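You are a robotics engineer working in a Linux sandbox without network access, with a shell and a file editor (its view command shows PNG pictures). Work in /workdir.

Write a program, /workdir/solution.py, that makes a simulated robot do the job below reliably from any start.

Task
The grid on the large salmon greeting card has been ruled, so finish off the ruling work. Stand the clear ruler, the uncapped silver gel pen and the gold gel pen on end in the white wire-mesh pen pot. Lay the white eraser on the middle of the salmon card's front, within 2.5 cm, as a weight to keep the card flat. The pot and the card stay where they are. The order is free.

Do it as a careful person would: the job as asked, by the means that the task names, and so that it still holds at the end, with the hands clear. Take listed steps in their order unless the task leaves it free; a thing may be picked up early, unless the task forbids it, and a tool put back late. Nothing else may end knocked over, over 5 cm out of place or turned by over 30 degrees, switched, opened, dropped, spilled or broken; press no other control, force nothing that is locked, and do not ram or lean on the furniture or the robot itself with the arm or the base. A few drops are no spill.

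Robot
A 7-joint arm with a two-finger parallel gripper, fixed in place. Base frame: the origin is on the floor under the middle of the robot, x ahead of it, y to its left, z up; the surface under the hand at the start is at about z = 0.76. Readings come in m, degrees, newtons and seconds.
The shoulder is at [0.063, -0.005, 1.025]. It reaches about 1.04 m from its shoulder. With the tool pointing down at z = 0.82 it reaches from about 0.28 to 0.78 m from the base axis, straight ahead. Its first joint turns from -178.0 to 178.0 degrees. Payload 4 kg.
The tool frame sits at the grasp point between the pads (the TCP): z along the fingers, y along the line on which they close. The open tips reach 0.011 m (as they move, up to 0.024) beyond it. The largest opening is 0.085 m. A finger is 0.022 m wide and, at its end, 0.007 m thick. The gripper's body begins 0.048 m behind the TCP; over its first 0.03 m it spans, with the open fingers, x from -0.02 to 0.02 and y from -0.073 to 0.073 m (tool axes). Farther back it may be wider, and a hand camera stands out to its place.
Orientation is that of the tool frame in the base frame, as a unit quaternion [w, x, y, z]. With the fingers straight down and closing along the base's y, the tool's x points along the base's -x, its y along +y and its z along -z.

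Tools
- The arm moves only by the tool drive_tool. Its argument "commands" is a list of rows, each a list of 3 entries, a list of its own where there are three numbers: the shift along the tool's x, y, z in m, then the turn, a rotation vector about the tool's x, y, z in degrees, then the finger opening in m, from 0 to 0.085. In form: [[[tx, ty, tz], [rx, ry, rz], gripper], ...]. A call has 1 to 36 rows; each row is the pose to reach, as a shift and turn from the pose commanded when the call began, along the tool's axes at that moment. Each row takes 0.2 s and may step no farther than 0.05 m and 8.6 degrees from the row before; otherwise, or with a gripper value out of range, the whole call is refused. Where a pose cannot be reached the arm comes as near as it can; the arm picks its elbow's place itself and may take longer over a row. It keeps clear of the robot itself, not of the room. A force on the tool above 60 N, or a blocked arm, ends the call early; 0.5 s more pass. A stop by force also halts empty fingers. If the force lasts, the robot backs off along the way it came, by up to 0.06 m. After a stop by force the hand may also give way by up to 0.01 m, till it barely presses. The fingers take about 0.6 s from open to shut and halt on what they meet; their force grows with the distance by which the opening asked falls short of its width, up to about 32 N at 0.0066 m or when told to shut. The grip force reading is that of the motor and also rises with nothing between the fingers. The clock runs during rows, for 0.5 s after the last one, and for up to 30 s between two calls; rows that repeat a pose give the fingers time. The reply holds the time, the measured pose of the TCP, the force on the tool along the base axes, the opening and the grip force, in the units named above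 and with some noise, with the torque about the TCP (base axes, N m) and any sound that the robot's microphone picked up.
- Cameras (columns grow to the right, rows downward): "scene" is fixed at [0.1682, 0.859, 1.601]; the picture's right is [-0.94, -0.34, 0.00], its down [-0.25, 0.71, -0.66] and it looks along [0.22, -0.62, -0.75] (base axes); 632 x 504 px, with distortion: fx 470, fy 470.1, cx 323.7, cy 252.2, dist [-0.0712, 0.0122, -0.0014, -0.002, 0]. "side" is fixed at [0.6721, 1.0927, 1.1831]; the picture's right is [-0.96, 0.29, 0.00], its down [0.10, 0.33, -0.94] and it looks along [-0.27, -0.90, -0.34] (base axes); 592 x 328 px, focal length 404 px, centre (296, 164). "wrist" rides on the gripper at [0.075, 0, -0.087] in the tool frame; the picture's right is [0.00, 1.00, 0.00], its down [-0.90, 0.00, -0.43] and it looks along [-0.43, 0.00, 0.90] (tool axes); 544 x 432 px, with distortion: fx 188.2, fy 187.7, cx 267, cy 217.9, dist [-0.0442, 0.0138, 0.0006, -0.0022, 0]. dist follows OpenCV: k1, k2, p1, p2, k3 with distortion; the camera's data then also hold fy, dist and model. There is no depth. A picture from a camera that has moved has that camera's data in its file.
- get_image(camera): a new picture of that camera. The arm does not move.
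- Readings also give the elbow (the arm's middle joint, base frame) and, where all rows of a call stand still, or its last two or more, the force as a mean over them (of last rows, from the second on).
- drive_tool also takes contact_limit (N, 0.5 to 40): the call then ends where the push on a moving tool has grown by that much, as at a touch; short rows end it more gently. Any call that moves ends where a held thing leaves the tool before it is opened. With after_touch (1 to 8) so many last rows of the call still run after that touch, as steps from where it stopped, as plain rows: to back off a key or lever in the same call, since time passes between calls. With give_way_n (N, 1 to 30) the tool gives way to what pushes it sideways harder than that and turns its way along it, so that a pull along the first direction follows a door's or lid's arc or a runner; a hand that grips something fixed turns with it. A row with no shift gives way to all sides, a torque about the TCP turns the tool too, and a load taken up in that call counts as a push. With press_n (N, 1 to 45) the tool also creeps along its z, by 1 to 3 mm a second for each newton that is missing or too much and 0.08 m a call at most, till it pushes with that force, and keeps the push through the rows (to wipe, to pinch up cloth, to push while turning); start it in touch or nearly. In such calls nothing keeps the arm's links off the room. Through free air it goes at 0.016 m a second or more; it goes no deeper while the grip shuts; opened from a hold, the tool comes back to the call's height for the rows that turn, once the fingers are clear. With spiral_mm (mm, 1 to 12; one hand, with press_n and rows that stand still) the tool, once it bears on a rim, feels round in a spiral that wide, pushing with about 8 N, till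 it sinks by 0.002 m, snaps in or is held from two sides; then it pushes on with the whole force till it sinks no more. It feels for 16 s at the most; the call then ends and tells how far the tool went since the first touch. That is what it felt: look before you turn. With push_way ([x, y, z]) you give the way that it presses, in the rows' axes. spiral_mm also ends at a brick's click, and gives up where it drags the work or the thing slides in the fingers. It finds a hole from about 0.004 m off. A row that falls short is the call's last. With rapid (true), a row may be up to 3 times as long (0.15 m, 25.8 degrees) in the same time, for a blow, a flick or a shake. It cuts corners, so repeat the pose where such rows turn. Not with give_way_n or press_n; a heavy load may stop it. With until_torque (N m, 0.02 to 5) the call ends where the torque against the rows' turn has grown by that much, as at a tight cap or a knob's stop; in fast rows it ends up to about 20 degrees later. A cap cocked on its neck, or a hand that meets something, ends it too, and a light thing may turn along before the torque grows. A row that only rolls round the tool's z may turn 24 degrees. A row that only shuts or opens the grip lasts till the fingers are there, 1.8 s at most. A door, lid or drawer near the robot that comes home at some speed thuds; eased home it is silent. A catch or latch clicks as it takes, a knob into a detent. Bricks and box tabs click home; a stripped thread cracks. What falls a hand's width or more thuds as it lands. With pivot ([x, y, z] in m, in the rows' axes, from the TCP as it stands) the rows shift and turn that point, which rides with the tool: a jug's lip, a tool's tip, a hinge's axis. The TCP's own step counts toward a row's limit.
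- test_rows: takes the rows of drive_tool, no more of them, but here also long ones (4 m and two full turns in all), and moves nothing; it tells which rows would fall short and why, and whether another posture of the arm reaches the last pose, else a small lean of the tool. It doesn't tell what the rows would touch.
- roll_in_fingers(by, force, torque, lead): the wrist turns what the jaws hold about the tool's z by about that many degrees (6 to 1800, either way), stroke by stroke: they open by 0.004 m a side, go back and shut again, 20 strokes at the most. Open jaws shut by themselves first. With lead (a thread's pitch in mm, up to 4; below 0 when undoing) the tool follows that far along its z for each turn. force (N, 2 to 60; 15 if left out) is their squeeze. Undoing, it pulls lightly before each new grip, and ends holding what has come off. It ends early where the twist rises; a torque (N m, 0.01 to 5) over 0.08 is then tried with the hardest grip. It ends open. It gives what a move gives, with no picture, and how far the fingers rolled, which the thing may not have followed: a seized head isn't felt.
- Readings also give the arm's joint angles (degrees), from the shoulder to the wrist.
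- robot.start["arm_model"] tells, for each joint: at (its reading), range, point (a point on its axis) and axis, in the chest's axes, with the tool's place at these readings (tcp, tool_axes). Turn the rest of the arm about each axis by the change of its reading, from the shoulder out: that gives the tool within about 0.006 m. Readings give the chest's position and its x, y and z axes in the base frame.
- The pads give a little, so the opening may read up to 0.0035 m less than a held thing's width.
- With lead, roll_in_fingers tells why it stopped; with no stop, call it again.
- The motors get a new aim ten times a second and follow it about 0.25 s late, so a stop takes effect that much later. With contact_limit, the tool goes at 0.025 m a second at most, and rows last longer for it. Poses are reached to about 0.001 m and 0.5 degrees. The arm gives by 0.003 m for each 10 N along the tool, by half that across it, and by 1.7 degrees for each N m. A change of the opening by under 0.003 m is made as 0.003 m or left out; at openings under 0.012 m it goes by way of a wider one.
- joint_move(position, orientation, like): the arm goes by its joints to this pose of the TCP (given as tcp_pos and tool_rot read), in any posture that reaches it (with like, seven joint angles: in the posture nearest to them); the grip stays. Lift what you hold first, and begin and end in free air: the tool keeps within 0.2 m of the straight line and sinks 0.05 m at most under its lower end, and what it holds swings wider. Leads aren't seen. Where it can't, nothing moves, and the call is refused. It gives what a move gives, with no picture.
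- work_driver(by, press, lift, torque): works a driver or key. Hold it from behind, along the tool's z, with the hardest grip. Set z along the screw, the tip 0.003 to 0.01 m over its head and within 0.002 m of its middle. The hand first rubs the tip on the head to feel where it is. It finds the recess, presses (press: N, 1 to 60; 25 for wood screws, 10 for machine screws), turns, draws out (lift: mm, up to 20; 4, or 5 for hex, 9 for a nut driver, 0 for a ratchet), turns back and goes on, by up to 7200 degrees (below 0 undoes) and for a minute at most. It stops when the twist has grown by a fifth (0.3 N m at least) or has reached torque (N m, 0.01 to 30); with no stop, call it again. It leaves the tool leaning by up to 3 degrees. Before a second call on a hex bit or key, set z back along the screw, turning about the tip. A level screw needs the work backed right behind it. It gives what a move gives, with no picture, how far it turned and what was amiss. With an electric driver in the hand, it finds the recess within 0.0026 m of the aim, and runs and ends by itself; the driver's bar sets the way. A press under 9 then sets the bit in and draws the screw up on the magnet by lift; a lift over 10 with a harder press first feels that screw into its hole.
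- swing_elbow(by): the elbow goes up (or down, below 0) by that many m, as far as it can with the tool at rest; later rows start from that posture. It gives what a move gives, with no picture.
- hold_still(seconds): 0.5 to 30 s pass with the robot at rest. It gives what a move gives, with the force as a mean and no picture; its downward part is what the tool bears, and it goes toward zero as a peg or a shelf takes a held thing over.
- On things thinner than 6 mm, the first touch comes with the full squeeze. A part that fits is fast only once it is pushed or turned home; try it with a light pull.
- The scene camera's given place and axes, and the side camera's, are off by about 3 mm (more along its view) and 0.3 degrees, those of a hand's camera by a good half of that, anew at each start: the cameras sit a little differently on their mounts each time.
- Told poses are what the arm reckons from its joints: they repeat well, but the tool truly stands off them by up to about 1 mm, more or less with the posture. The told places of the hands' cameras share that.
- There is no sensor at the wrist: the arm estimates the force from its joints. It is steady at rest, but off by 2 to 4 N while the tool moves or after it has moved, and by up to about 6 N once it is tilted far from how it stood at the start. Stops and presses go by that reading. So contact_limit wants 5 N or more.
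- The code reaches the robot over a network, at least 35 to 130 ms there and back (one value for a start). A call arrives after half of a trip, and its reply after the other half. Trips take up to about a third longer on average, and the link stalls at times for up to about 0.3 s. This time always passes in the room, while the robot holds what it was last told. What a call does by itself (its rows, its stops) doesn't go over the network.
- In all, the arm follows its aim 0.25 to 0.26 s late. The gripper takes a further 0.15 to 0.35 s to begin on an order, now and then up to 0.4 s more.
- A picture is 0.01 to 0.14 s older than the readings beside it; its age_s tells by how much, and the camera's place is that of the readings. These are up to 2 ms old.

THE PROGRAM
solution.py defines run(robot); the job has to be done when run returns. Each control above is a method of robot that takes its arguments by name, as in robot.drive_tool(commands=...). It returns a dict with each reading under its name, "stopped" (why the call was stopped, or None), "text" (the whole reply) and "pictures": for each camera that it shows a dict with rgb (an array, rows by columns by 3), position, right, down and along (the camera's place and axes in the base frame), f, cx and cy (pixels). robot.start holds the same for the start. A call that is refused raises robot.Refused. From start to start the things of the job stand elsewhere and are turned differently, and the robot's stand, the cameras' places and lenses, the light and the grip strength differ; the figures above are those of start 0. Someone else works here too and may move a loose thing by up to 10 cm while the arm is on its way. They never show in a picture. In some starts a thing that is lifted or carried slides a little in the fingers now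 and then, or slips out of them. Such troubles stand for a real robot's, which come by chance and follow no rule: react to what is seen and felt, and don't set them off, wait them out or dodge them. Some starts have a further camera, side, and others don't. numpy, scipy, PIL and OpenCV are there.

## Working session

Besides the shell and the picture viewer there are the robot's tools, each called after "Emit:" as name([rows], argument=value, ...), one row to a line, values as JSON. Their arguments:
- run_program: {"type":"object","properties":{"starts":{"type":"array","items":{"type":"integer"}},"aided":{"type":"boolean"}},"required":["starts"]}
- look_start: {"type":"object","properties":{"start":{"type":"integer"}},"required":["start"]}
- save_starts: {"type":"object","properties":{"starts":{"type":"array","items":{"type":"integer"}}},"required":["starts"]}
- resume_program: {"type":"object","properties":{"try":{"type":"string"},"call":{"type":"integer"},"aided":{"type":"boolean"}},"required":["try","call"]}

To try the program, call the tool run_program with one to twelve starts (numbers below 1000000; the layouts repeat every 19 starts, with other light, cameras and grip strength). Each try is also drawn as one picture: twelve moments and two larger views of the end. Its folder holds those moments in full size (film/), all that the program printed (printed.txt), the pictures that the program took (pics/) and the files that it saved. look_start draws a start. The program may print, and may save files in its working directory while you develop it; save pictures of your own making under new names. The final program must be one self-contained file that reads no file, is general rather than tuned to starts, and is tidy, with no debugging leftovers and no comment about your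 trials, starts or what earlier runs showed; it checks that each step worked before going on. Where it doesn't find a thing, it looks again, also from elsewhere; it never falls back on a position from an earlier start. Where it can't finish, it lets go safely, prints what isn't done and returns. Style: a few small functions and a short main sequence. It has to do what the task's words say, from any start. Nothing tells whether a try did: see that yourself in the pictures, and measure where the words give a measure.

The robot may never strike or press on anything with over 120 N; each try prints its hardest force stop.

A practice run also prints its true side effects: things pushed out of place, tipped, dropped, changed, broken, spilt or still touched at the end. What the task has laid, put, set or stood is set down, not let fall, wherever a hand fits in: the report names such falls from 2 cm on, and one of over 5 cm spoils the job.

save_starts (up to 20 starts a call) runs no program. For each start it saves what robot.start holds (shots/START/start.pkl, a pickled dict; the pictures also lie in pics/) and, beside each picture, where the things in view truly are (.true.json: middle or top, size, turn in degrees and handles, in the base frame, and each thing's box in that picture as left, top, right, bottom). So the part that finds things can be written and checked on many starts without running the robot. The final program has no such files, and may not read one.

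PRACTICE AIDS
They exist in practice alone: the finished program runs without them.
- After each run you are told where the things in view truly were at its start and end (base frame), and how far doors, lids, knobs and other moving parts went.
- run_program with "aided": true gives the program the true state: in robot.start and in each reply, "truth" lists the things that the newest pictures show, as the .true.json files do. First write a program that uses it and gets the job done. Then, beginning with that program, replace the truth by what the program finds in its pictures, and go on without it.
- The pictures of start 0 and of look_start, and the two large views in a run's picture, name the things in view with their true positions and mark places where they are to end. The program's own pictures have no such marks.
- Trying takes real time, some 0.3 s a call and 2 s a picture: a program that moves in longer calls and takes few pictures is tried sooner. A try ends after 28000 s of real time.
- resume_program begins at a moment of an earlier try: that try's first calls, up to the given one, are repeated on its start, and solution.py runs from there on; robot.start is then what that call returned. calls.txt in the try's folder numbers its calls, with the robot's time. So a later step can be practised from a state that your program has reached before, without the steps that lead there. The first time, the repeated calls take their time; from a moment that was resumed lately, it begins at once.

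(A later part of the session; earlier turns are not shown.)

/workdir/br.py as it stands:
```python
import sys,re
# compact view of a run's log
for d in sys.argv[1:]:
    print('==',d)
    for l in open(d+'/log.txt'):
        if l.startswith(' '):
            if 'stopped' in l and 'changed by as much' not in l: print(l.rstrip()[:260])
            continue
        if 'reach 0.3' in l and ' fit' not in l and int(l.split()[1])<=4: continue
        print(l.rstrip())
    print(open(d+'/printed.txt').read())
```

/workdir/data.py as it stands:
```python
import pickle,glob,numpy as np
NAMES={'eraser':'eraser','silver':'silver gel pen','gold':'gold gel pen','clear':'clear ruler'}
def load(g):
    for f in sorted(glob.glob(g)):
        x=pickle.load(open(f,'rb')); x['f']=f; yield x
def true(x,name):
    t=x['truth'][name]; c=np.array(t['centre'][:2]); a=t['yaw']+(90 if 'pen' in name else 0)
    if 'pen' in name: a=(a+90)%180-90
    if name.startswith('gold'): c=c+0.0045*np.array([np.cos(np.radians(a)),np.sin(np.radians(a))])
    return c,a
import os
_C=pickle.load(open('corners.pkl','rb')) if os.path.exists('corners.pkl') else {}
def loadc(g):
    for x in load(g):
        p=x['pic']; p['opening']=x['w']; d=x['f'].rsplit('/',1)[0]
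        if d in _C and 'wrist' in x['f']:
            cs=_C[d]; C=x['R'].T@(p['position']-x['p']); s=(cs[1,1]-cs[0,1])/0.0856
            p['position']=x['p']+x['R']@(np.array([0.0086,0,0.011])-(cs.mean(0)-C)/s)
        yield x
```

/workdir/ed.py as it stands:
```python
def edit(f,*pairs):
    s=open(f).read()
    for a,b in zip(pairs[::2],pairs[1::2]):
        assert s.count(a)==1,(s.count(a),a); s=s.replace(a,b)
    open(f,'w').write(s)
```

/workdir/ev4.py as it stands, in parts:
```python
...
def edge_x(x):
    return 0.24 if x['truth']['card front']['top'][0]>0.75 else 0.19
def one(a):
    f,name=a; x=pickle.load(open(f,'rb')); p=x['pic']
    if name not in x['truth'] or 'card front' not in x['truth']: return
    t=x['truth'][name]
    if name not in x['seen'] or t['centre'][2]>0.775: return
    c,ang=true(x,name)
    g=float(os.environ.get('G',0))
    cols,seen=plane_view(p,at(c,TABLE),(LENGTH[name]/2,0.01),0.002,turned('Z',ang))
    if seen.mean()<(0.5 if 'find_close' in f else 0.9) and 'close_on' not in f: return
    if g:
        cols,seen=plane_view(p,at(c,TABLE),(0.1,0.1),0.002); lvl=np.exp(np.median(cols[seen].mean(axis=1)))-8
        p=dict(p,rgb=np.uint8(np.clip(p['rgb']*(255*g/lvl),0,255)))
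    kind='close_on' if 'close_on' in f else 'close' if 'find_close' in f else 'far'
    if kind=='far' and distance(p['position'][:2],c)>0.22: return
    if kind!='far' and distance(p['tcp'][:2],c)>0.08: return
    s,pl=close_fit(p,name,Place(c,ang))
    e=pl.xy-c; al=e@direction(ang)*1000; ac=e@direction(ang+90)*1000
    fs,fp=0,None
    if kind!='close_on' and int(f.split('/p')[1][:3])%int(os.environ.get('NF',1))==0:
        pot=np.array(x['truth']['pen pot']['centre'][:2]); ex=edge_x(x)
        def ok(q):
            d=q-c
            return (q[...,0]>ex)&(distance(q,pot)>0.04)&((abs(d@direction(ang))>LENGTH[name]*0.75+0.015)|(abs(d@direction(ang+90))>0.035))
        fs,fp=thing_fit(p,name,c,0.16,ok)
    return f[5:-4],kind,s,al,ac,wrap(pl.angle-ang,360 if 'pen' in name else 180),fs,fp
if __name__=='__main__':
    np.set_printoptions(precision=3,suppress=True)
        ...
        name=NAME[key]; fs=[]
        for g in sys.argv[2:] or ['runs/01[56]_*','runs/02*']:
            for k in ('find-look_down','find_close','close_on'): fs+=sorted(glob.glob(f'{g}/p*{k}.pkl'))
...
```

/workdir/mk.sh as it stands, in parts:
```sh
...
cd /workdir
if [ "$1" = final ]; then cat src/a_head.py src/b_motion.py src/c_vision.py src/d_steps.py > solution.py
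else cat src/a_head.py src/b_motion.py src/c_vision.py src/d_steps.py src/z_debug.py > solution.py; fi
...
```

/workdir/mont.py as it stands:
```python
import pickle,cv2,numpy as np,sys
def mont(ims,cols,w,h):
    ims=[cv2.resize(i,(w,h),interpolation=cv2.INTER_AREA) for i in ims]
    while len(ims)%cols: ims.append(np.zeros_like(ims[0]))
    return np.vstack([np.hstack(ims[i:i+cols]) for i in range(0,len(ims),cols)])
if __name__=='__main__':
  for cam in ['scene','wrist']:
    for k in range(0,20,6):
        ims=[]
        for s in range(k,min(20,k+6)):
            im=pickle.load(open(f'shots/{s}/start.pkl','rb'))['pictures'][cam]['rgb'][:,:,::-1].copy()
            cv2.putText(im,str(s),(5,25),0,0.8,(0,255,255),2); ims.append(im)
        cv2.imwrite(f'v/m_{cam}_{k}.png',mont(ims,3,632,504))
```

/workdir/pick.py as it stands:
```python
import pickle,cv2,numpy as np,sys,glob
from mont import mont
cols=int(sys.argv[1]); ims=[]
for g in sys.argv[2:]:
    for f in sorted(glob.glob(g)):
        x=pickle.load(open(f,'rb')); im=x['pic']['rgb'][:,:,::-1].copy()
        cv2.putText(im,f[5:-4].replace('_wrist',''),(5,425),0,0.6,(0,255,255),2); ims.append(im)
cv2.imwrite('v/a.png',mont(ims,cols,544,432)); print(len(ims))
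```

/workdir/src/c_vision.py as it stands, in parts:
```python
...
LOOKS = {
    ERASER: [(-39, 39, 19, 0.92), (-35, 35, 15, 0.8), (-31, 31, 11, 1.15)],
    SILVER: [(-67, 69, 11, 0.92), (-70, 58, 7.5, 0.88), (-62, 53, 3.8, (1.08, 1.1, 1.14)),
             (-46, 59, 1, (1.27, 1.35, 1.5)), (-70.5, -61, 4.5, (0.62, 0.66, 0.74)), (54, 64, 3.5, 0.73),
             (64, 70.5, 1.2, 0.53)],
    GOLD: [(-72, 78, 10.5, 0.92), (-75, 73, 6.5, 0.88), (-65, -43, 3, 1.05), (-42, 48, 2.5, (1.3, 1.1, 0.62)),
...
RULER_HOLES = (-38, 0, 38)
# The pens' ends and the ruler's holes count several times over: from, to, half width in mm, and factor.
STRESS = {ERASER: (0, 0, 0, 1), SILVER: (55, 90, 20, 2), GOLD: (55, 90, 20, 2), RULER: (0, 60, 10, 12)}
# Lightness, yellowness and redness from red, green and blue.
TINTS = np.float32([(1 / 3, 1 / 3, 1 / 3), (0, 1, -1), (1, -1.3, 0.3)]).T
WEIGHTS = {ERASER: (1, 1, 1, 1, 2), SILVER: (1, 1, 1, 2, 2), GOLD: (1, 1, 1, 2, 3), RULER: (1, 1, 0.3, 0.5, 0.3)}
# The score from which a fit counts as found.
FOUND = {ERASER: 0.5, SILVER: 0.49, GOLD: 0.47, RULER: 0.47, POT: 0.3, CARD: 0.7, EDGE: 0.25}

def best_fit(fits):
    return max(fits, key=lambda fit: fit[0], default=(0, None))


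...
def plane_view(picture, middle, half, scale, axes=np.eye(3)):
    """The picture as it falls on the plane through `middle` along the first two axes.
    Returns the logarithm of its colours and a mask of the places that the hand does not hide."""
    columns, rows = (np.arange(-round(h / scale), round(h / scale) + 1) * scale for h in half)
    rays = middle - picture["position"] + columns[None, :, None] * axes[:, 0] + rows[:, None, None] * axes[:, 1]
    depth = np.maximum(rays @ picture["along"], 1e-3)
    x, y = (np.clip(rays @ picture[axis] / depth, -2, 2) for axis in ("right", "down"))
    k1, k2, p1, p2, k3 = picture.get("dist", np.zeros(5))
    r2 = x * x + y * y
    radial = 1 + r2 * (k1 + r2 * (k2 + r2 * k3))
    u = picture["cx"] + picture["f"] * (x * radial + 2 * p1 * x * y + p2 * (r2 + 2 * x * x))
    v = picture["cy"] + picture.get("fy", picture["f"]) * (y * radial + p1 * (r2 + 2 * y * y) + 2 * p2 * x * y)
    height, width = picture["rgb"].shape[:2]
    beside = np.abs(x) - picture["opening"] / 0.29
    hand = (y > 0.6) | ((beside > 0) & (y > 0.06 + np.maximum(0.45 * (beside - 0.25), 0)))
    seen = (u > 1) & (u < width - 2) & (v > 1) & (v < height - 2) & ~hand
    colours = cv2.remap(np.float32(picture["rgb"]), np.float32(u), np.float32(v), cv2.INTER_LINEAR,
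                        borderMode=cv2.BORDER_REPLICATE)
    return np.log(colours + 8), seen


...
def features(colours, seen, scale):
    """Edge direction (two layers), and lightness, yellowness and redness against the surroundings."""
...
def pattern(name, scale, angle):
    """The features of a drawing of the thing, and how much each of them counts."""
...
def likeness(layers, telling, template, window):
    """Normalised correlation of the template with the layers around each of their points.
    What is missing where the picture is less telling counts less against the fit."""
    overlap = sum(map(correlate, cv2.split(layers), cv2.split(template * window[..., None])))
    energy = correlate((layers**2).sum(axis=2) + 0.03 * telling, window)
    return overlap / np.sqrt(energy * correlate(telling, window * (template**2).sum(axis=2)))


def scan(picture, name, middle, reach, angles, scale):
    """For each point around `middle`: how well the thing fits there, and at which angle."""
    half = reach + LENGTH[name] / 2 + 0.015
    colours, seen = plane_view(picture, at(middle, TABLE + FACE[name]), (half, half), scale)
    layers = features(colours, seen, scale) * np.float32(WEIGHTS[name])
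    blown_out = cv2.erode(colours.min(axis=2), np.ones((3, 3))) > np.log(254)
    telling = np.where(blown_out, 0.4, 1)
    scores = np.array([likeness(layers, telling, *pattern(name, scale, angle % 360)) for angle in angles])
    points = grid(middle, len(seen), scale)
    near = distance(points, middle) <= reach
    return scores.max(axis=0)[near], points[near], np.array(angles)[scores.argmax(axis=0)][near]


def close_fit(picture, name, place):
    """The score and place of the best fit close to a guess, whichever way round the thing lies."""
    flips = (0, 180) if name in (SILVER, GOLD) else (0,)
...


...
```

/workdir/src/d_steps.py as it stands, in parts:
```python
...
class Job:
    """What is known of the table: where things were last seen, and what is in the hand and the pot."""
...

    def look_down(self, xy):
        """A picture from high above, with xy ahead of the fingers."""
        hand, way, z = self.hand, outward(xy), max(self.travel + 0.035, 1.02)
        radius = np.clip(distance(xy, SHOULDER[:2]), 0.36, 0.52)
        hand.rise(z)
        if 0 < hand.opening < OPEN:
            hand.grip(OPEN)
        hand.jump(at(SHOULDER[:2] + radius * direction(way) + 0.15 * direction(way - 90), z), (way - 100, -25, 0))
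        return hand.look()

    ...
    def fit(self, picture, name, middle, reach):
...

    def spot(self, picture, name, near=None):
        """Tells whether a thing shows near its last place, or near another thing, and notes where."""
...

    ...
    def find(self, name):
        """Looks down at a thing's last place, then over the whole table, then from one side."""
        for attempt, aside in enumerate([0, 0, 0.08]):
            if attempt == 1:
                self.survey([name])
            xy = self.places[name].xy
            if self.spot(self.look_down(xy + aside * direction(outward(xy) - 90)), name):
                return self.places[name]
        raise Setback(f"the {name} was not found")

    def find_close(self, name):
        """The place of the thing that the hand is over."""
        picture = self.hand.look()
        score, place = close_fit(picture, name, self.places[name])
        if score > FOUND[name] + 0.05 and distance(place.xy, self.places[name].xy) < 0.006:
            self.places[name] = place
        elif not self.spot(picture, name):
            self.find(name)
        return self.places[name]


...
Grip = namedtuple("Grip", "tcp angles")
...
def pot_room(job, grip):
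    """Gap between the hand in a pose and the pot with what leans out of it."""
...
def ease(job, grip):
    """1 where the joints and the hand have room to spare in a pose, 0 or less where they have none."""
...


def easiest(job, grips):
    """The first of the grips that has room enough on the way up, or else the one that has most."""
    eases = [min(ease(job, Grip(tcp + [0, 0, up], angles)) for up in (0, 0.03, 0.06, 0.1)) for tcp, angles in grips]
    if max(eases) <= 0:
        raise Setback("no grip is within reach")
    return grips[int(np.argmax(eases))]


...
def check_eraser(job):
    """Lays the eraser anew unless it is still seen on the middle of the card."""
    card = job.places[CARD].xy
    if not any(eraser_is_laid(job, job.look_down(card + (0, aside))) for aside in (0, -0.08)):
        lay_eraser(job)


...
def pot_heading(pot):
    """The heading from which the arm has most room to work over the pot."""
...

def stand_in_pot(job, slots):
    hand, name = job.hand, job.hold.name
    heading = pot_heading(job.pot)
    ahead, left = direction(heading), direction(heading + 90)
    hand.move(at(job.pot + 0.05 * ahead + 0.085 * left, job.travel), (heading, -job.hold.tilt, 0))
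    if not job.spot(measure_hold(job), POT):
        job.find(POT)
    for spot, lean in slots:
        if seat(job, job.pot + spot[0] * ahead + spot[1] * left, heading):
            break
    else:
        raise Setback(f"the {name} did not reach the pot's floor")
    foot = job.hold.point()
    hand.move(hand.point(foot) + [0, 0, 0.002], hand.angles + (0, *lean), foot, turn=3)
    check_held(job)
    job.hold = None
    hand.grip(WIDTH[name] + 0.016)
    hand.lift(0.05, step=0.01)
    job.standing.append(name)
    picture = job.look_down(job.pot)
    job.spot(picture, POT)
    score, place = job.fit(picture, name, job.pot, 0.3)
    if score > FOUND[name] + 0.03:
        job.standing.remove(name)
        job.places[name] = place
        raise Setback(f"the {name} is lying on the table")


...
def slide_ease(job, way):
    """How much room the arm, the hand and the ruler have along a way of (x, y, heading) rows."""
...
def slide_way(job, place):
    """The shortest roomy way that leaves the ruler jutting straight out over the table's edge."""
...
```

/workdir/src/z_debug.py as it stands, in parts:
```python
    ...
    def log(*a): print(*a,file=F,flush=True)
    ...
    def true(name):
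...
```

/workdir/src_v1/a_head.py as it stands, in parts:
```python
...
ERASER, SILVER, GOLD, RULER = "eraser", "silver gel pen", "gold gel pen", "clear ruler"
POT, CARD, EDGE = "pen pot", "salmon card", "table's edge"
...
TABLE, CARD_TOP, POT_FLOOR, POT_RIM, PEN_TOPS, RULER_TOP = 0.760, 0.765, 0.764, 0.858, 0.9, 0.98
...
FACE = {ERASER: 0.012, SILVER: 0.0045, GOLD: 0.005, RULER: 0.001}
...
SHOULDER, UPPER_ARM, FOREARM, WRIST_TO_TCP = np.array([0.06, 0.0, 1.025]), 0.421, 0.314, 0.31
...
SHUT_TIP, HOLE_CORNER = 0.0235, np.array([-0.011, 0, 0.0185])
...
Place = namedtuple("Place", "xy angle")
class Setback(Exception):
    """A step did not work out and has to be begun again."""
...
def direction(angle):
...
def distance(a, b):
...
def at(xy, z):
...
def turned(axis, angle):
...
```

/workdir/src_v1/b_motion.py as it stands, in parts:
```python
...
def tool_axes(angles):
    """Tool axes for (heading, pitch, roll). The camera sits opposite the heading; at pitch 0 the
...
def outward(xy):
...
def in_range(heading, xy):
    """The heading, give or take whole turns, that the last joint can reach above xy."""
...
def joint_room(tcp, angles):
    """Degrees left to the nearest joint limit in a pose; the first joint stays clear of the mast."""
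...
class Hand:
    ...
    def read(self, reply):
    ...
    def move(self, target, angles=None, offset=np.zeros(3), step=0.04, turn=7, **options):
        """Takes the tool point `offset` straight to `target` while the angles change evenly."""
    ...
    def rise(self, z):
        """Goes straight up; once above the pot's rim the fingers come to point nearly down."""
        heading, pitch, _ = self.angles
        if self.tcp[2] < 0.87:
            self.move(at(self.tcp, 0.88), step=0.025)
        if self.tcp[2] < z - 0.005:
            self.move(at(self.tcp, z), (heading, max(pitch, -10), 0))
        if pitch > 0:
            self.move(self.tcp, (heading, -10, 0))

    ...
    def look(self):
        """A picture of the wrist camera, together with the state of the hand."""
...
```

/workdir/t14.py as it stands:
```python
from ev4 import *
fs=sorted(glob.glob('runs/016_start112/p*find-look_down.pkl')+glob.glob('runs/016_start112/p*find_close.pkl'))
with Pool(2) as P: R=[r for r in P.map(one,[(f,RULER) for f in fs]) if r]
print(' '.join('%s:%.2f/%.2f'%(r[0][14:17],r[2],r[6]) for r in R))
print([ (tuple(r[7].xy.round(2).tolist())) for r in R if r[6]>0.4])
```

```bash
cd /workdir && python br.py runs/021_start114 | grep -B6 -A4 SETBACK | sed -n 12,24p | cut -c1-130; python br.py runs/021_start115 | grep -A12 -m1 SETBACK | cut -c1-130; grep -B3 -m2 SETBACK runs/021_start112/log.txt | tail -3 | cut -c1-200;  grep -n SETBACK runs/021_start112/log.txt | head -4; ls runs/021_start11[257]/setb* | tr '\n' ' ' | sed 's/runs.021_start//g'
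```

```text
--
fit 40 gold gel pen reach 0.3 0.48 [0.341 0.135] 103 err [-22.  39.]
fit 41 clear ruler reach 0.12 0.73 [0.222 0.458] 89 err [-1. -1.]
find_close 42 clear ruler 0.11 [0.224 0.46 ] 87 moved [2. 2.] err [-52.  36.]
fit 42 clear ruler reach 0.12 0.57 [0.275 0.461] 91 err [-1. 37.]
find_close 43 clear ruler 0.59 [0.278 0.46 ] 90 moved [ 3. -1.] err [-1. 38.]
touch slide_ruler True left 9.2
SETBACK
fit 44 clear ruler reach 0.12 0.73 [0.276 0.421] 90 err [-1.  0.]
find_close 45 clear ruler 0.71 [0.277 0.42 ] 90 moved [ 1. -1.] err [-0. -1.]
touch slide_ruler True left 7.0
fit 46 clear ruler reach 0.12 0.67 [0.229 0.54 ] 1 err [-2. -1.]
fit 46 table's edge reach 0.12 0.50 [0.188 0.54 ] 0 err None
SETBACK
fit 31 gold gel pen reach 0.12 0.24 [0.328 0.413] 80 err [-160.  418.]
fit 32 gold gel pen reach 0.3 0.50 [ 0.492 -0.004] 299 err [4. 1.]
fit 33 gold gel pen reach 0.3 0.33 [0.624 0.502] 96 err [136. 507.]
fit 34 gold gel pen reach 0.3 0.33 [0.583 0.607] 89 err [ 95. 612.]
fit 35 gold gel pen reach 0.3 0.36 [0.614 0.555] 294 err [126. 560.]
fit 36 gold gel pen reach 0.12 0.49 [ 0.49  -0.004] 297 err [2. 1.]
find_close 37 gold gel pen 0.46 [ 0.491 -0.011] 296 moved [ 1. -7.] err [ 3. -6.]
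fit 37 gold gel pen reach 0.12 0.46 [ 0.491 -0.011] 296 err [ 3. -6.]
fit 38 gold gel pen reach 0.12 0.49 [ 0.49  -0.004] 297 err [2. 1.]
find_close 39 gold gel pen 0.46 [ 0.491 -0.011] 296 moved [ 1. -7.] err [ 3. -6.]
fit 39 gold gel pen reach 0.12 0.46 [ 0.491 -0.011] 296 err [ 3. -6.]
fit 40 gold gel pen reach 0.12 0.49 [ 0.49  -0.004] 297 err [2. 1.]
      drive_tool 7 105.2 [0.4935, 0.47, 0.9549] [43.3, 37.4, 8.7, 75.8, -30.0, 54.0, 65.1] [3.2, 1.1, -0.8] 0.0219 38.8  
DROP eraser ['attempt', 'lay_eraser', 'move'] [0.6485, 0.2062, 0.9444]
SETBACK
50:SETBACK
70:SETBACK
85:SETBACK
88:SETBACK
112/setback009.png 112/setback013.png 112/setback016.png 112/setback041.png 112/setback069.png 112/setback096.png 112/setback124.png 112/setback139.png 112/setback147.png 112/setback153.png 112/setback154.png 112/setback155.png 112/setback156.png 112/setback157.png 112/setback169.png 115/setback030.png 115/setback048.png 115/setback061.png 115/setback074.png 115/setback087.png 117/setback028.png 117/setback035.png 117/setback042.png 117/setback049.png 117/setback056.png 117/setback064.png 117/setback070.png 117/setback071.png 117/setback072.png 117/setback073.png 117/setback074.png 
```

```bash
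cd /workdir && cat > t20.py <<'E'
from ev4 import *
import warnings; warnings.simplefilter('ignore')
def g(f):
    x=pickle.load(open(f,'rb')); p=x['pic']; c,ang=true(x,RULER)
    if RULER not in x['seen'] or distance(p['tcp'][:2],c)>0.2 or x['truth'][RULER]['centre'][2]>0.77: return
    return f[9:22]+f[-24:-20],close_fit(p,RULER,Place(c,ang))[0],max(close_fit(p,RULER,Place(c+k*0.038*direction(ang),ang))[0] for k in(-1,1))
fs=sorted(glob.glob('runs/021_start11[45]/p*find_close.pkl')+glob.glob('runs/016_start11[023]/p*find_close.pkl')+glob.glob('runs/016_start112/p0[3-6]*find-look_down.pkl'))
with Pool(2) as P: R=[r for r in P.map(g,fs) if r]
print(' '.join('%.2f/%.2f'%r[1:] for r in R))
E
for x in "pass" "STRESS[RULER]=(0,92,9,12)" "STRESS[RULER]=(0,120,9,12)" ; do echo $x; X=$x python t20.py; X=$x python t14.py; done; python pick.py 3 'runs/021_start116/p027*' 'runs/021_start115/p037*' 'runs/021_start114/p042*' 'runs/021_start112/p016*' 'runs/021_start112/p153*' 'runs/021_start117/p070*'
```

```text
pass
0.44/0.46 0.74/0.62 0.74/0.61 0.44/0.43 0.28/0.28 0.58/0.49 0.55/0.47 0.52/0.45 0.61/0.53 0.54/0.48 0.57/0.49 0.60/0.53 0.64/0.57 0.74/0.66 0.54/0.48 0.55/0.47 0.78/0.71 0.79/0.70 0.00/0.00 0.36/0.37 0.72/0.61 0.77/0.64 0.68/0.55 0.79/0.65 0.56/0.57 0.69/0.59 0.71/0.59 0.76/0.64 0.69/0.56 0.76/0.63 0.50/0.49 0.70/0.60 0.79/0.67
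036:0.58/0.38 041:0.55/0.39 042:0.68/0.42 043:0.52/0.33 044:0.61/0.40 049:0.54/0.40 051:0.57/0.40 056:0.60/0.41 057:0.48/0.39 058:0.64/0.38 063:0.74/0.44 064:0.59/0.39 065:0.54/0.43 070:0.50/0.41 071:0.59/0.39 072:0.74/0.39 073:0.55/0.33 074:0.57/0.36 079:0.74/0.40 080:0.78/0.29 082:0.79/0.40
[(0.26, 0.52), (0.3, 0.26), (0.26, 0.48), (0.32, 0.31), (0.33, 0.54)]
STRESS[RULER]=(0,92,9,12)
0.45/0.43 0.72/0.51 0.73/0.50 0.41/0.40 0.26/0.25 0.57/0.41 0.54/0.39 0.51/0.37 0.60/0.43 0.53/0.40 0.56/0.40 0.59/0.43 0.63/0.46 0.74/0.54 0.53/0.39 0.54/0.39 0.79/0.59 0.80/0.56 0.00/0.00 0.33/0.32 0.68/0.51 0.74/0.54 0.67/0.46 0.78/0.54 0.54/0.54 0.69/0.50 0.69/0.49 0.74/0.53 0.67/0.46 0.75/0.51 0.48/0.44 0.67/0.50 0.77/0.55
036:0.57/0.35 041:0.54/0.34 042:0.68/0.41 043:0.51/0.28 044:0.60/0.38 049:0.53/0.39 051:0.56/0.35 056:0.59/0.38 057:0.47/0.36 058:0.63/0.35 063:0.74/0.43 064:0.57/0.37 065:0.53/0.39 070:0.49/0.35 071:0.58/0.37 072:0.75/0.37 073:0.54/0.28 074:0.56/0.33 079:0.74/0.39 080:0.79/0.28 082:0.80/0.34
[(0.26, 0.48), (0.26, 0.48)]
STRESS[RULER]=(0,120,9,12)
0.45/0.39 0.71/0.44 0.73/0.46 0.38/0.37 0.23/0.22 0.55/0.39 0.52/0.37 0.49/0.35 0.58/0.40 0.52/0.37 0.55/0.38 0.58/0.41 0.62/0.44 0.72/0.51 0.51/0.36 0.52/0.37 0.79/0.55 0.80/0.52 0.00/0.00 0.34/0.28 0.69/0.46 0.71/0.50 0.66/0.43 0.77/0.50 0.50/0.50 0.68/0.46 0.69/0.44 0.74/0.49 0.66/0.42 0.74/0.47 0.49/0.40 0.69/0.45 0.77/0.50
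036:0.55/0.30 041:0.52/0.29 042:0.67/0.38 043:0.49/0.23 044:0.58/0.30 049:0.52/0.27 051:0.55/0.28 056:0.58/0.31 057:0.44/0.31 058:0.62/0.27 063:0.72/0.39 064:0.57/0.24 065:0.51/0.32 070:0.46/0.28 071:0.57/0.23 072:0.74/0.32 073:0.52/0.24 074:0.54/0.28 079:0.72/0.36 080:0.79/0.23 082:0.80/0.34
[]
6
```

View /workdir/v/a.png

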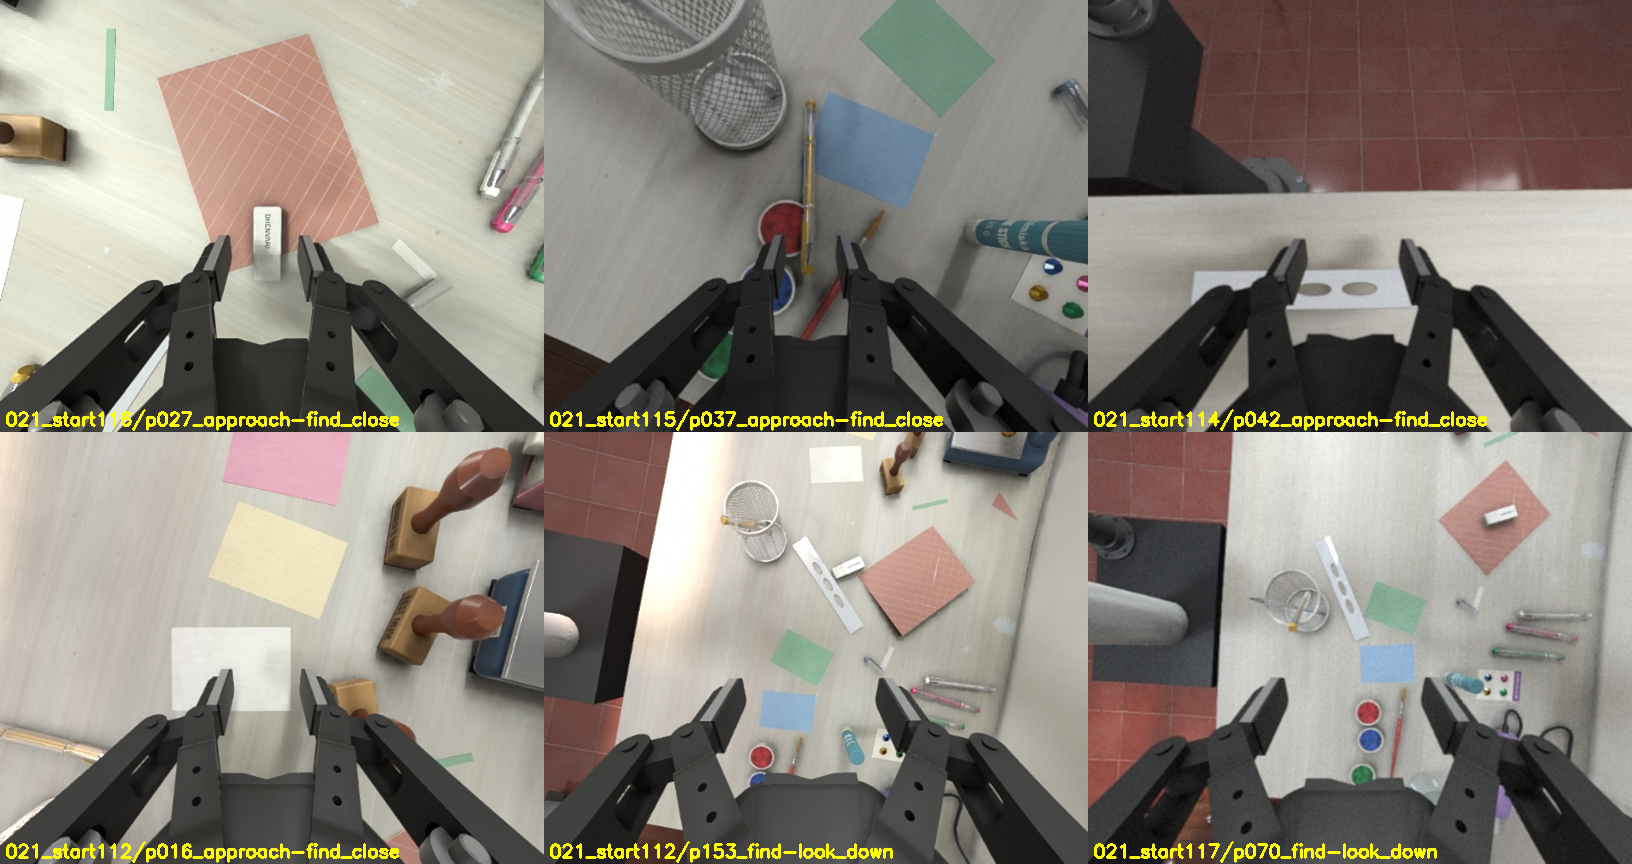

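```bash
cd /workdir && cat > /tmp/e.py <<'E'
from ed import edit
edit('src/c_vision.py','RULER: (0, 60, 10, 12)','RULER: (0, 120, 9, 12)',
"np.where(blown_out, 0.4, 1)","np.where(blown_out, GLARE[name], 1)",
"# The score from which","# How much a place that is blown out to white still counts.\nGLARE = {ERASER: 0.7, SILVER: 0.8, GOLD: 1, RULER: 0.4}\n# The score from which",
"RULER: 0.47, POT","RULER: 0.45, POT")
E
PYTHONPATH=. python /tmp/e.py
cat > t21.py <<'E'
from ev4 import *
import warnings; warnings.simplefilter('ignore')
def patch(p,c,ang):
    cols,seen=plane_view(p,at(c,TABLE+FACE[ERASER]),(0.06,0.06),0.001,turned('Z',ang))
    L=features(cols,seen,0.001); blown=cv2.erode(cols.min(axis=2),np.ones((3,3)))>np.log(254)
    return dict(L=L[30:91],blown=blown[30:91],im=np.uint8(np.exp(cols[30:91])-8),vis=seen[45:76,25:96].mean())
def g(f):
    x=pickle.load(open(f,'rb')); p=x['pic']; out=[]
    if ERASER not in x['truth']: return out
    c,ang=true(x,ERASER); z=x['truth'][ERASER]['centre'][2]
    if ERASER in x['seen'] and z<0.78 and distance(p['position'][:2],c)<0.22:
        d=patch(p,c,ang)
        if d['vis']>0.7: out.append(dict(d,f=f,pos=True,c=c,z=z))
    if int(f.split('/p')[1][:3])%2==0 or 'survey' in f:
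      mid=p['position'][:2]+0.05*(p['along'][:2])
      s,pts,t=scan(p,ERASER,mid,0.25,range(0,180,6),0.002)
      ex=0.24 if x['truth'].get('card front',{'top':[1]})['top'][0]>0.75 else 0.19
      s[(distance(pts,c)<0.05)|(pts[:,0]<ex)|(distance(pts,SHOULDER[:2])>0.82)]=0
      for _ in range(2):
        b=s.argmax()
        if s[b]<0.3: break
        sc,pl=close_fit(p,ERASER,Place(pts[b],t[b])); s[distance(pts,pts[b])<0.02]=0
        if sc>0.36: out.append(dict(patch(p,pl.xy,pl.angle),f=f,pos=False,c=pl.xy,sc=sc))
    return out
if __name__=='__main__':
    fs=[]
    for r in sorted(glob.glob('runs/01[56]_*')+glob.glob('runs/02*')):
        a=sorted(glob.glob(r+'/p*pkl')); n=60 if '021_start116' in r else 20 if '021' in r or r[-3:] in('200','109','221') else 13
        fs+=[f for f in a[:n] if 'close_on' not in f and 'hold' not in f]
    fs+=[f for f in glob.glob('runs/021_start11[26]/p1[0-9][0-9]*') if 'close_on' not in f and 'hold' not in f and (int(f.split('/p')[1][:3])>157 or '116' in f[:20])]
    with Pool(2) as P: D=sum(P.map(g,fs,4),[])
    pickle.dump(D,open('erasers.pkl','wb')); print(len(fs),sum(d['pos'] for d in D),len(D))
    neg=sorted([d for d in D if not d['pos']],key=lambda d:-d['sc']); print([round(float(d['sc']),2) for d in neg[:48:4]])
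    from mont import mont
    pos=[d for d in D if d['pos']]
    cv2.imwrite('v/a.png',mont([d['im'][:,:,::-1] for d in neg[:48]+pos[::max(1,len(pos)//36)][:36]],12,121,61))
E
time python t21.py
```

```text
404 191 518
[0.47, 0.46, 0.45, 0.45, 0.45, 0.44, 0.44, 0.44, 0.44, 0.43, 0.43, 0.43]
real	3m7.654s
user	6m7.098s
sys	0m1.753s
```

View /workdir/v/a.png

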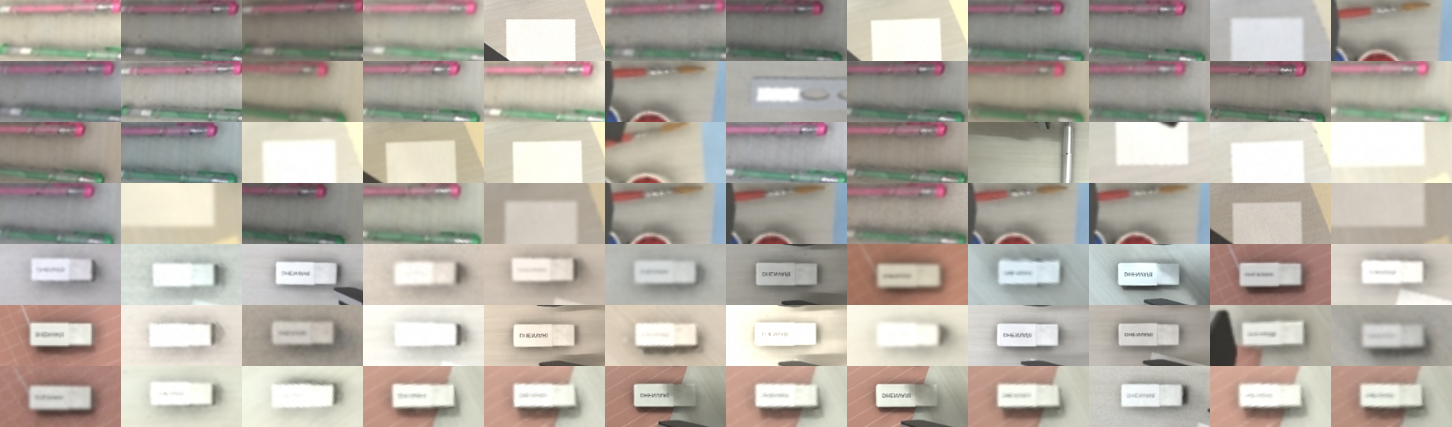

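```bash
cd /workdir && cat > t22.py <<'E'
from ev4 import *
import warnings,copy,time; warnings.simplefilter('ignore')
D=pickle.load(open('erasers.pkl','rb'))
pos=[d for d in D if d['pos']]; neg=sorted([d for d in D if not d['pos']],key=lambda d:-d['sc'])[:150]
keep=[d for i,d in enumerate(pos) if not('021_start116' in d['f'] and 27<int(d['f'].split('/p')[1][:3])<53 and i%6)]
D=keep+neg; N=len(D); P=np.array([d['pos'] for d in D])
L1=np.float32([d['L'][4:57,8:113] for d in D]).reshape(-1,105,5); T1=np.float32([np.where(d['blown'][4:57,8:113],0.7,1) for d in D]).reshape(-1,105)
def objective(show=False):
    pattern.cache_clear()
    s=likeness(L1*np.float32(WEIGHTS[ERASER]),T1,*pattern(ERASER,0.001,0)).reshape(N,53,105)[:,21:32,46:59].max(axis=(1,2))
    p,n=np.sort(s[P]),np.sort(s[~P])[::-1]
    if show: print('pos',p[[0,1,2,5,10,20,len(p)//2]].round(2),'neg',n[[0,1,5,20,70]].round(2),[D[i]['f'][9:27] for i in np.argsort(np.where(P,s,9))[:4]])
    return p[1:25].mean()-n[:20].mean()
def tune(seed):
    rng=np.random.default_rng(seed)
    st=dict(b=[[b,h,c] for a,b,h,c in LOOKS[ERASER]],w=[1,1,1,2],s=[24,60,20,1.0])
    if seed: st['w']=[1,1,0.3,0.5]; st['s'][3]=2
    def put(q):
        LOOKS[ERASER]=[(-b,b,h,c) for b,h,c in q['b']]; WEIGHTS[ERASER]=(1,*q['w']); STRESS[ERASER]=tuple(q['s'])
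    put(st); best=objective(True); t0=time.time()
    while time.time()-t0<300:
        q=copy.deepcopy(st); k=rng.integers(4); sg=int(rng.choice([-1,1])*rng.integers(1,3))
        if k<2:
            i=rng.integers(3); j=rng.integers(3); q['b'][i][j]=round(q['b'][i][j]+sg*(1,0.5,0.04)[j],2)
        elif k==2: i=rng.integers(1,4); q['w'][i]=round(q['w'][i]*1.25**sg,2)
        else: i=rng.choice([0,3]); q['s'][i]=q['s'][0]+2*sg if i==0 else round(q['s'][3]*1.25**sg,2)
        put(q); o=objective()
        if o>best+0.0007: best,st=o,q
    put(st); objective(True); print(st)
if __name__=='__main__':
    with Pool(2) as Q: Q.map(tune,[0,1])
E
python t22.py 2>&1
```

```text
pos [0.49 0.49 0.5  0.51 0.54 0.58 0.64] neg [0.44 0.43 0.42 0.4  0.38] ['start116/p100_appr', 'start112/p008_appr', 'start116/p102_appr', 'start112/p167_appr']
pos [0.47 0.47 0.48 0.5  0.56 0.58 0.63] neg [0.41 0.41 0.39 0.38 0.35] ['start116/p100_appr', 'start116/p102_appr', 'start116/p108_appr', 'start112/p167_appr']
{'b': [[39, 17.5, 0.92], [35, 16.0, 0.8], [30, 11, 1.15]], 'w': [1, 1, 0.73, 0.5], 's': [28, 60, 20, 2]}
pos [0.46 0.47 0.48 0.49 0.56 0.57 0.64] neg [0.47 0.47 0.46 0.44 0.41] ['start116/p100_appr', 'start116/p102_appr', 'start116/p027_appr', 'start116/p108_appr']
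pos [0.49 0.49 0.51 0.51 0.55 0.6  0.64] neg [0.42 0.41 0.4  0.38 0.36] ['start116/p102_appr', 'start116/p100_appr', 'start116/p112_appr', 'start116/p108_appr']
{'b': [[32, 18.0, 0.96], [35, 14.0, 0.64], [31, 11, 1.15]], 'w': [1, 1.56, 1, 0.65], 's': [28, 60, 20, 1.95]}
```

```bash
cd /workdir && sed -n 71,89p runs/021_start112/log.txt | cut -c1-190; grep -B2 SETBACK runs/021_start112/log.txt | tail -7 | cut -c1-190; python - <<'E'
import pickle
s=pickle.load(open('/workdir/shots/200/start.pkl','rb'))
print([j['range'] for j in s['arm_model']['joints']] if isinstance(s['arm_model'],dict) and 'joints' in s['arm_model'] else s['arm_model'])
E
```

```text
      drive_tool 3 111.8 [0.648, 0.2069, 0.9445] [39.7, 34.1, 33.2, 89.3, -32.2, 39.6, 25.4] [0.9, 2.4, 1.9] 0.0149 0.1  
      drive_tool 3 113.0 [0.6486, 0.2067, 1.0202] [29.2, 38.4, 21.5, 58.6, -14.7, 75.4, 8.8] [2.9, 1.8, 0.7] 0.0149 0.2  
      drive_tool 3 114.9 [0.6489, 0.2064, 1.0205] [29.1, 38.4, 21.5, 58.6, -14.7, 75.4, 8.9] [1.9, 1.5, 1.3] 0.0853 0.1  
      joint_move 0 120.9 [0.6006, 0.0307, 1.02] [-10.5, 38.3, -1.1, 61.6, -22.7, 88.7, 110.9] [0.9, 0.4, -0.4] 0.0853 0.1  
fit 14 salmon card reach 0.12 0.95 [0.7689 0.2494] 47.29060745239258 err [-2. -1.]
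      joint_move 0 123.1 [0.5202, 0.2843, 1.0205] [19.0, 38.0, 1.4, 62.1, -24.4, 88.8, 112.2] [1.1, 1.0, -0.5] 0.0853 0.1  
fit 15 eraser reach 0.12 0.50 [0.605 0.454] 104 err [-30. 211.]
      drive_tool 3 126.3 [0.5202, 0.2843, 1.0205] [19.0, 38.0, 1.3, 62.2, -24.4, 88.8, 112.2] [1.1, 0.9, -0.6] 0.0464 0.1  
      drive_tool 5 128.6 [0.6077, 0.4447, 0.9451] [30.0, 55.8, 4.4, 40.6, -28.3, 78.7, 80.8] [0.8, -0.1, 0.2] 0.0464 0.0  
      drive_tool 6 131.1 [0.6063, 0.4468, 0.8152] [30.2, 62.2, 3.6, 51.3, -30.7, 63.4, 88.7] [1.3, 0.8, -0.7] 0.0464 0.0  
find_close 16 eraser 0.33 [0.609 0.464] 101 moved [ 4. 10.] err [-26. 221.]
fit 16 eraser reach 0.12 0.35 [0.609 0.464] 101 err [-26. 221.]
      drive_tool 3 133.5 [0.6067, 0.4468, 0.8805] [30.2, 58.2, 3.8, 47.4, -29.1, 70.3, 84.8] [1.3, -0.3, -0.1] 0.0464 0.1  
      drive_tool 4 135.4 [0.6057, 0.4467, 1.0011] [34.6, 66.5, 13.5, 2.4, -25.0, 106.7, 66.0] [1.5, 2.2, 0.8] 0.0464 0.0  
SETBACK
      drive_tool 3 137.1 [0.6054, 0.4464, 1.0019] [34.6, 66.5, 13.5, 2.1, -25.0, 106.9, 66.0] [1.0, 2.0, 0.1] 0.0613 0.1  
      drive_tool 1 138.2 [0.6045, 0.4455, 1.006] [34.9, 66.2, 13.8, 1.8, -24.6, 107.3, 65.8] [1.5, 2.0, -0.4] 0.0613 0.1  
SETBACK
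      drive_tool 3 139.8 [0.6045, 0.4456, 1.006] [34.9, 66.3, 13.8, 1.8, -24.6, 107.3, 65.8] [1.5, 2.0, -0.4] 0.0764 0.1  
--
      drive_tool 3 1349.7 [0.7658, 0.2449, 0.9451] [21.3, 65.1, 18.2, 16.3, -17.3, 89.3, 3.4] [1.8, 1.1, -0.8] 0.0149 0.0  
      drive_tool 2 1351.1 [0.7655, 0.2445, 0.9712] [19.4, 68.7, 23.1, 2.3, -23.1, 98.8, 0.8] [0.8, 1.8, 1.8] 0.0149 0.0  
SETBACK
      drive_tool 3 1353.0 [0.7653, 0.2447, 0.9712] [19.4, 68.7, 23.0, 2.4, -23.1, 98.7, 1.2] [0.0, 3.1, 2.5] 0.03 0.0  
      drive_tool 2 1354.3 [0.7629, 0.2451, 0.9828] [19.6, 67.8, 24.7, 2.2, -24.7, 99.4, 1.1] [0.9, 1.8, 0.2] 0.03 0.1  
SETBACK
{'at': [56.47, 15.68, -0.63, 82.67, 0.16, 81.64, 122.89], 'range': [[-175.0, 175.0], [-126.0, 126.0], [-175.0, 175.0], [2.0, 145.0], [-175.0, 175.0], [-117.0, 117.0], [-175.0, 175.0]], 'point': [[0.06, 0.0, -0.1284], [0.0645, -0.003, 0.0], [0.1012, 0.0409, 0.2026], [0.1272, 0.0918, 0.4051], [0.2339, 0.2684, 0.3749], [0.2907, 0.3565, 0.3595], [0.2905, 0.3566, 0.192]], 'axis': [[0.0, 0.0, 1.0], [-0.8336, 0.5523, 0.0], [-0.1492, -0.2253, -0.9628], [-0.8394, 0.5434, 0.003], [-0.5373, -0.8308, 0.1452], [-0.8397, 0.5431, 0.0003], [0.0002, -0.0002, 1.0]], 'slides': [False, False, False, False, False, False, False], 'tcp': [0.2905, 0.3566, 0.05], 'tool_axes': [[-1.0, 0.0002, 0.0002], [0.0002, 1.0, 0.0002], [-0.0002, 0.0002, -1.0]]}
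```

```bash
cd /workdir && cat > /tmp/e.py <<'E'
from ed import edit
edit('src/c_vision.py',
'ERASER: [(-39, 39, 19, 0.92), (-35, 35, 15, 0.8), (-31, 31, 11, 1.15)]','ERASER: [(-32, 32, 18, 0.96), (-35, 35, 14, 0.64), (-31, 31, 11, 1.15)]',
'ERASER: (1, 1, 1, 1, 2)','ERASER: (1, 1, 1.5, 1, 0.65)',
'ERASER: (0, 0, 0, 1)','ERASER: (28, 60, 20, 2)',
"# The pens' ends and the ruler's holes count","# Ends, and the ruler's row of holes, count")
edit('src/b_motion.py',
'''        """Goes straight up; once above the pot's rim the fingers come to point nearly down."""
        heading, pitch, _ = self.angles
''','''        """Goes up; once above the pot's rim the fingers come to point nearly down and a stretched arm draws in."""
        heading, pitch, _ = self.angles
        xy = self.tcp[:2] - max(distance(self.tcp[:2], SHOULDER[:2]) - 0.58, 0) * direction(outward(self.tcp))
''',
'self.move(at(self.tcp, z), (heading, max(pitch, -10), 0))','self.move(at(xy, z), (heading, max(pitch, -10), 0))')
edit('src/d_steps.py',
'''        """The place of the thing that the hand is over."""
        picture = self.hand.look()
        score, place = close_fit(picture, name, self.places[name])
        if score > FOUND[name] + 0.05 and distance(place.xy, self.places[name].xy) < 0.006:
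            self.places[name] = place
        elif not self.spot(picture, name):
            self.find(name)
        return self.places[name]
''','''        """The place of the thing that the hand is over. A fit that bears out the last one counts for more."""
        picture, last = self.hand.look(), self.places[name]
        score, place = close_fit(picture, name, last)
        score += 0.08 * (distance(place.xy, last.xy) < 0.005)
        score, place = best_fit([(score, place), self.fit(picture, name, last.xy, 0.12)])
        if score < FOUND[name]:
            return self.find(name)
        self.places[name] = place
        return place
''',
'''    eases = [min(ease(job, Grip(tcp + [0, 0, up], angles)) for up in (0, 0.03, 0.06, 0.1)) for tcp, angles in grips]
''','''    eases = [min(ease(job, Grip(at(tcp, z), angles)) for z in np.linspace(tcp[2], job.travel + 0.02, 7))
             for tcp, angles in grips]
''',
'''    picture = job.look_down(job.pot)
    job.spot(picture, POT)
    score, place = job.fit(picture, name, job.pot, 0.3)
    if score > FOUND[name] + 0.03:
        job.standing.remove(name)
        job.places[name] = place
        raise Setback(f"the {name} is lying on the table")
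''','''    if lies_about(job, name):
        job.standing.remove(name)
        raise Setback(f"the {name} is lying on the table")
''',
'''def stand_in_pot(job, slots):''','''def lies_about(job, name):
    """Tells whether the thing shows on the table round the pot, at the same place from two sides."""
    picture = job.look_down(job.pot)
    job.spot(picture, POT)
    score, place = job.fit(picture, name, job.pot, 0.3)
    if score < FOUND[name] + 0.04:
        return False
    score, job.places[name] = close_fit(job.look_down(job.pot, aside=-0.1), name, place)
    return score > FOUND[name] + 0.04 and distance(job.places[name].xy, place.xy) < 0.006


def stand_in_pot(job, slots):''',
'''    def look_down(self, xy):
        """A picture from high above, with xy ahead of the fingers."""
        hand, way, z''','''    def look_down(self, xy, aside=0.0):
        """A picture from high above, with xy, or a point to the right of it, ahead of the fingers."""
        xy = xy + aside * direction(outward(xy) - 90)
        hand, way, z''',
'''            xy = self.places[name].xy
            if self.spot(self.look_down(xy + aside * direction(outward(xy) - 90)), name):''',
'''            if self.spot(self.look_down(self.places[name].xy, aside), name):''',
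'job.look_down(card + (0, aside))) for aside in (0, -0.08))','job.look_down(card, aside)) for aside in (0, 0.08))')
E
PYTHONPATH=. python /tmp/e.py
cat > t23.py <<'E'
import sys,glob,json,pickle,time
exec(''.join(open(f'src/{f}.py').read() for f in('a_head','b_motion','c_vision','d_steps')))
from multiprocessing import Pool
def mk(pot,ex):
    j=Job.__new__(Job); j.places={POT:Place(np.array(pot),0),EDGE:Place(np.array([ex,0.3]),0)}; j.standing=[SILVER,GOLD]; j.hold=None; return j
LAY=[]
for s in range(19):
    t={x['name']:x for x in json.load(open(f'shots/{s}/pics/000_scene.true.json'))['things']}
    LAY.append((t[POT]['centre'][:2],0.24 if t[SILVER]['centre'][0]>0.4 else 0.19,t[RULER]['centre'][:2],t[RULER]['yaw']))
def case(i):
    rng=np.random.default_rng(i); pot,ex,rc,ra=LAY[i%19]; j=mk(pot,ex); kind=i//19%2
    while 1:
        if kind==0: xy=np.array(rc)+rng.uniform(0.03,0.1)*direction(rng.uniform(0,360)); a=ra+rng.uniform(-15,15)
        else:
            u=rng.uniform(0,1); h=pot_heading(j.pot); end=j.pot+0.05*direction(h)+0.085*direction(h+90)
            hd=-180+u*(h+180); xy=(1-u)*np.array([ex-0.03,0.46])+u*end+0.072*direction(hd+180)+rng.normal(0,0.02,2); a=hd+rng.normal(0,15)
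        al=direction(a); near=xy+al*np.clip((j.pot-xy)@al,-.105,.105); gap=distance(near,j.pot)-0.056
        if gap>0.002 and xy[0]>ex+0.02: break
    t=time.time()
    try: w=slide_way(j,Place(xy,a)); e=slide_ease(j,w)
    except Setback: e=-1
    return kind,e,gap,i%19,xy.round(2).tolist(),round(a),time.time()-t
if __name__=='__main__':
    with Pool(2) as P: R=P.map(case,range(19*2*int(sys.argv[1])))
    for k in(0,1):
        r=[q for q in R if q[0]==k]; print('moved' if k==0 else 'dropped',len(r),'none',sum(q[1]<0 for q in r),'tight',sum(0<q[1]<0.5 for q in r),'max time %.1f'%max(q[6] for q in r))
        print([(q[3],round(q[2]*1000),q[4],q[5]) for q in r if q[1]<0][:10])
    for pot,ex,xy,a in(((0.362,0.039),0.19,(0.425,0.087),116),((0.467,0.264),0.24,(0.602,0.205),-46)):
        j=mk(pot,ex); xy=np.array(xy)
        for t in(90,-90):
            h=in_range(a+t,xy); o=[]
            for p in(-25,-35,-45,-55):
                an=np.array([h,p,0]); g=Grip(at(xy,TABLE)-tool_axes(an)@HOLE_CORNER,an); o.append((p,round(joint_room(*g)),round(pot_room(j,g)*1000)))
            print(round(h),o)
E
time python t23.py 6
```

```text
moved 114 none 6 tight 32 max time 0.9
[(15, 93, [0.26, 0.17], -80), (9, 157, [0.28, 0.06], -100), (9, 109, [0.33, 0.1], -90), (15, 104, [0.27, 0.22], -65), (9, 23, [0.36, 0.17], -107), (9, 144, [0.27, 0.08], -107)]
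dropped 114 none 29 tight 12 max time 0.7
[(2, 47, [0.45, 0.17], -63), (7, 18, [0.42, 0.05], -70), (8, 205, [0.3, 0.48], -197), (9, 33, [0.4, 0.46], -32), (17, 34, [0.47, 0.4], -47), (3, 21, [0.39, 0.14], -59), (5, 31, [0.37, 0.17], -80), (6, 10, [0.37, 0.15], -60), (9, 12, [0.44, 0.43], -50), (11, 38, [0.47, 0.16], -62)]
-154 [(-25, -7, -46), (-35, -17, -46), (-45, -28, -46), (-55, -47, -46)]
-334 [(-25, -4, -29), (-35, -4, -14), (-45, -4, 10), (-55, -4, 24)]
-316 [(-25, 8, 39), (-35, -10, 50), (-45, -14, 61), (-55, -21, 72)]
-136 [(-25, 42, 17), (-35, 30, 18), (-45, 3, 22), (-55, -8, 24)]
real	0m43.351s
user	1m19.984s
sys	0m0.102s
```

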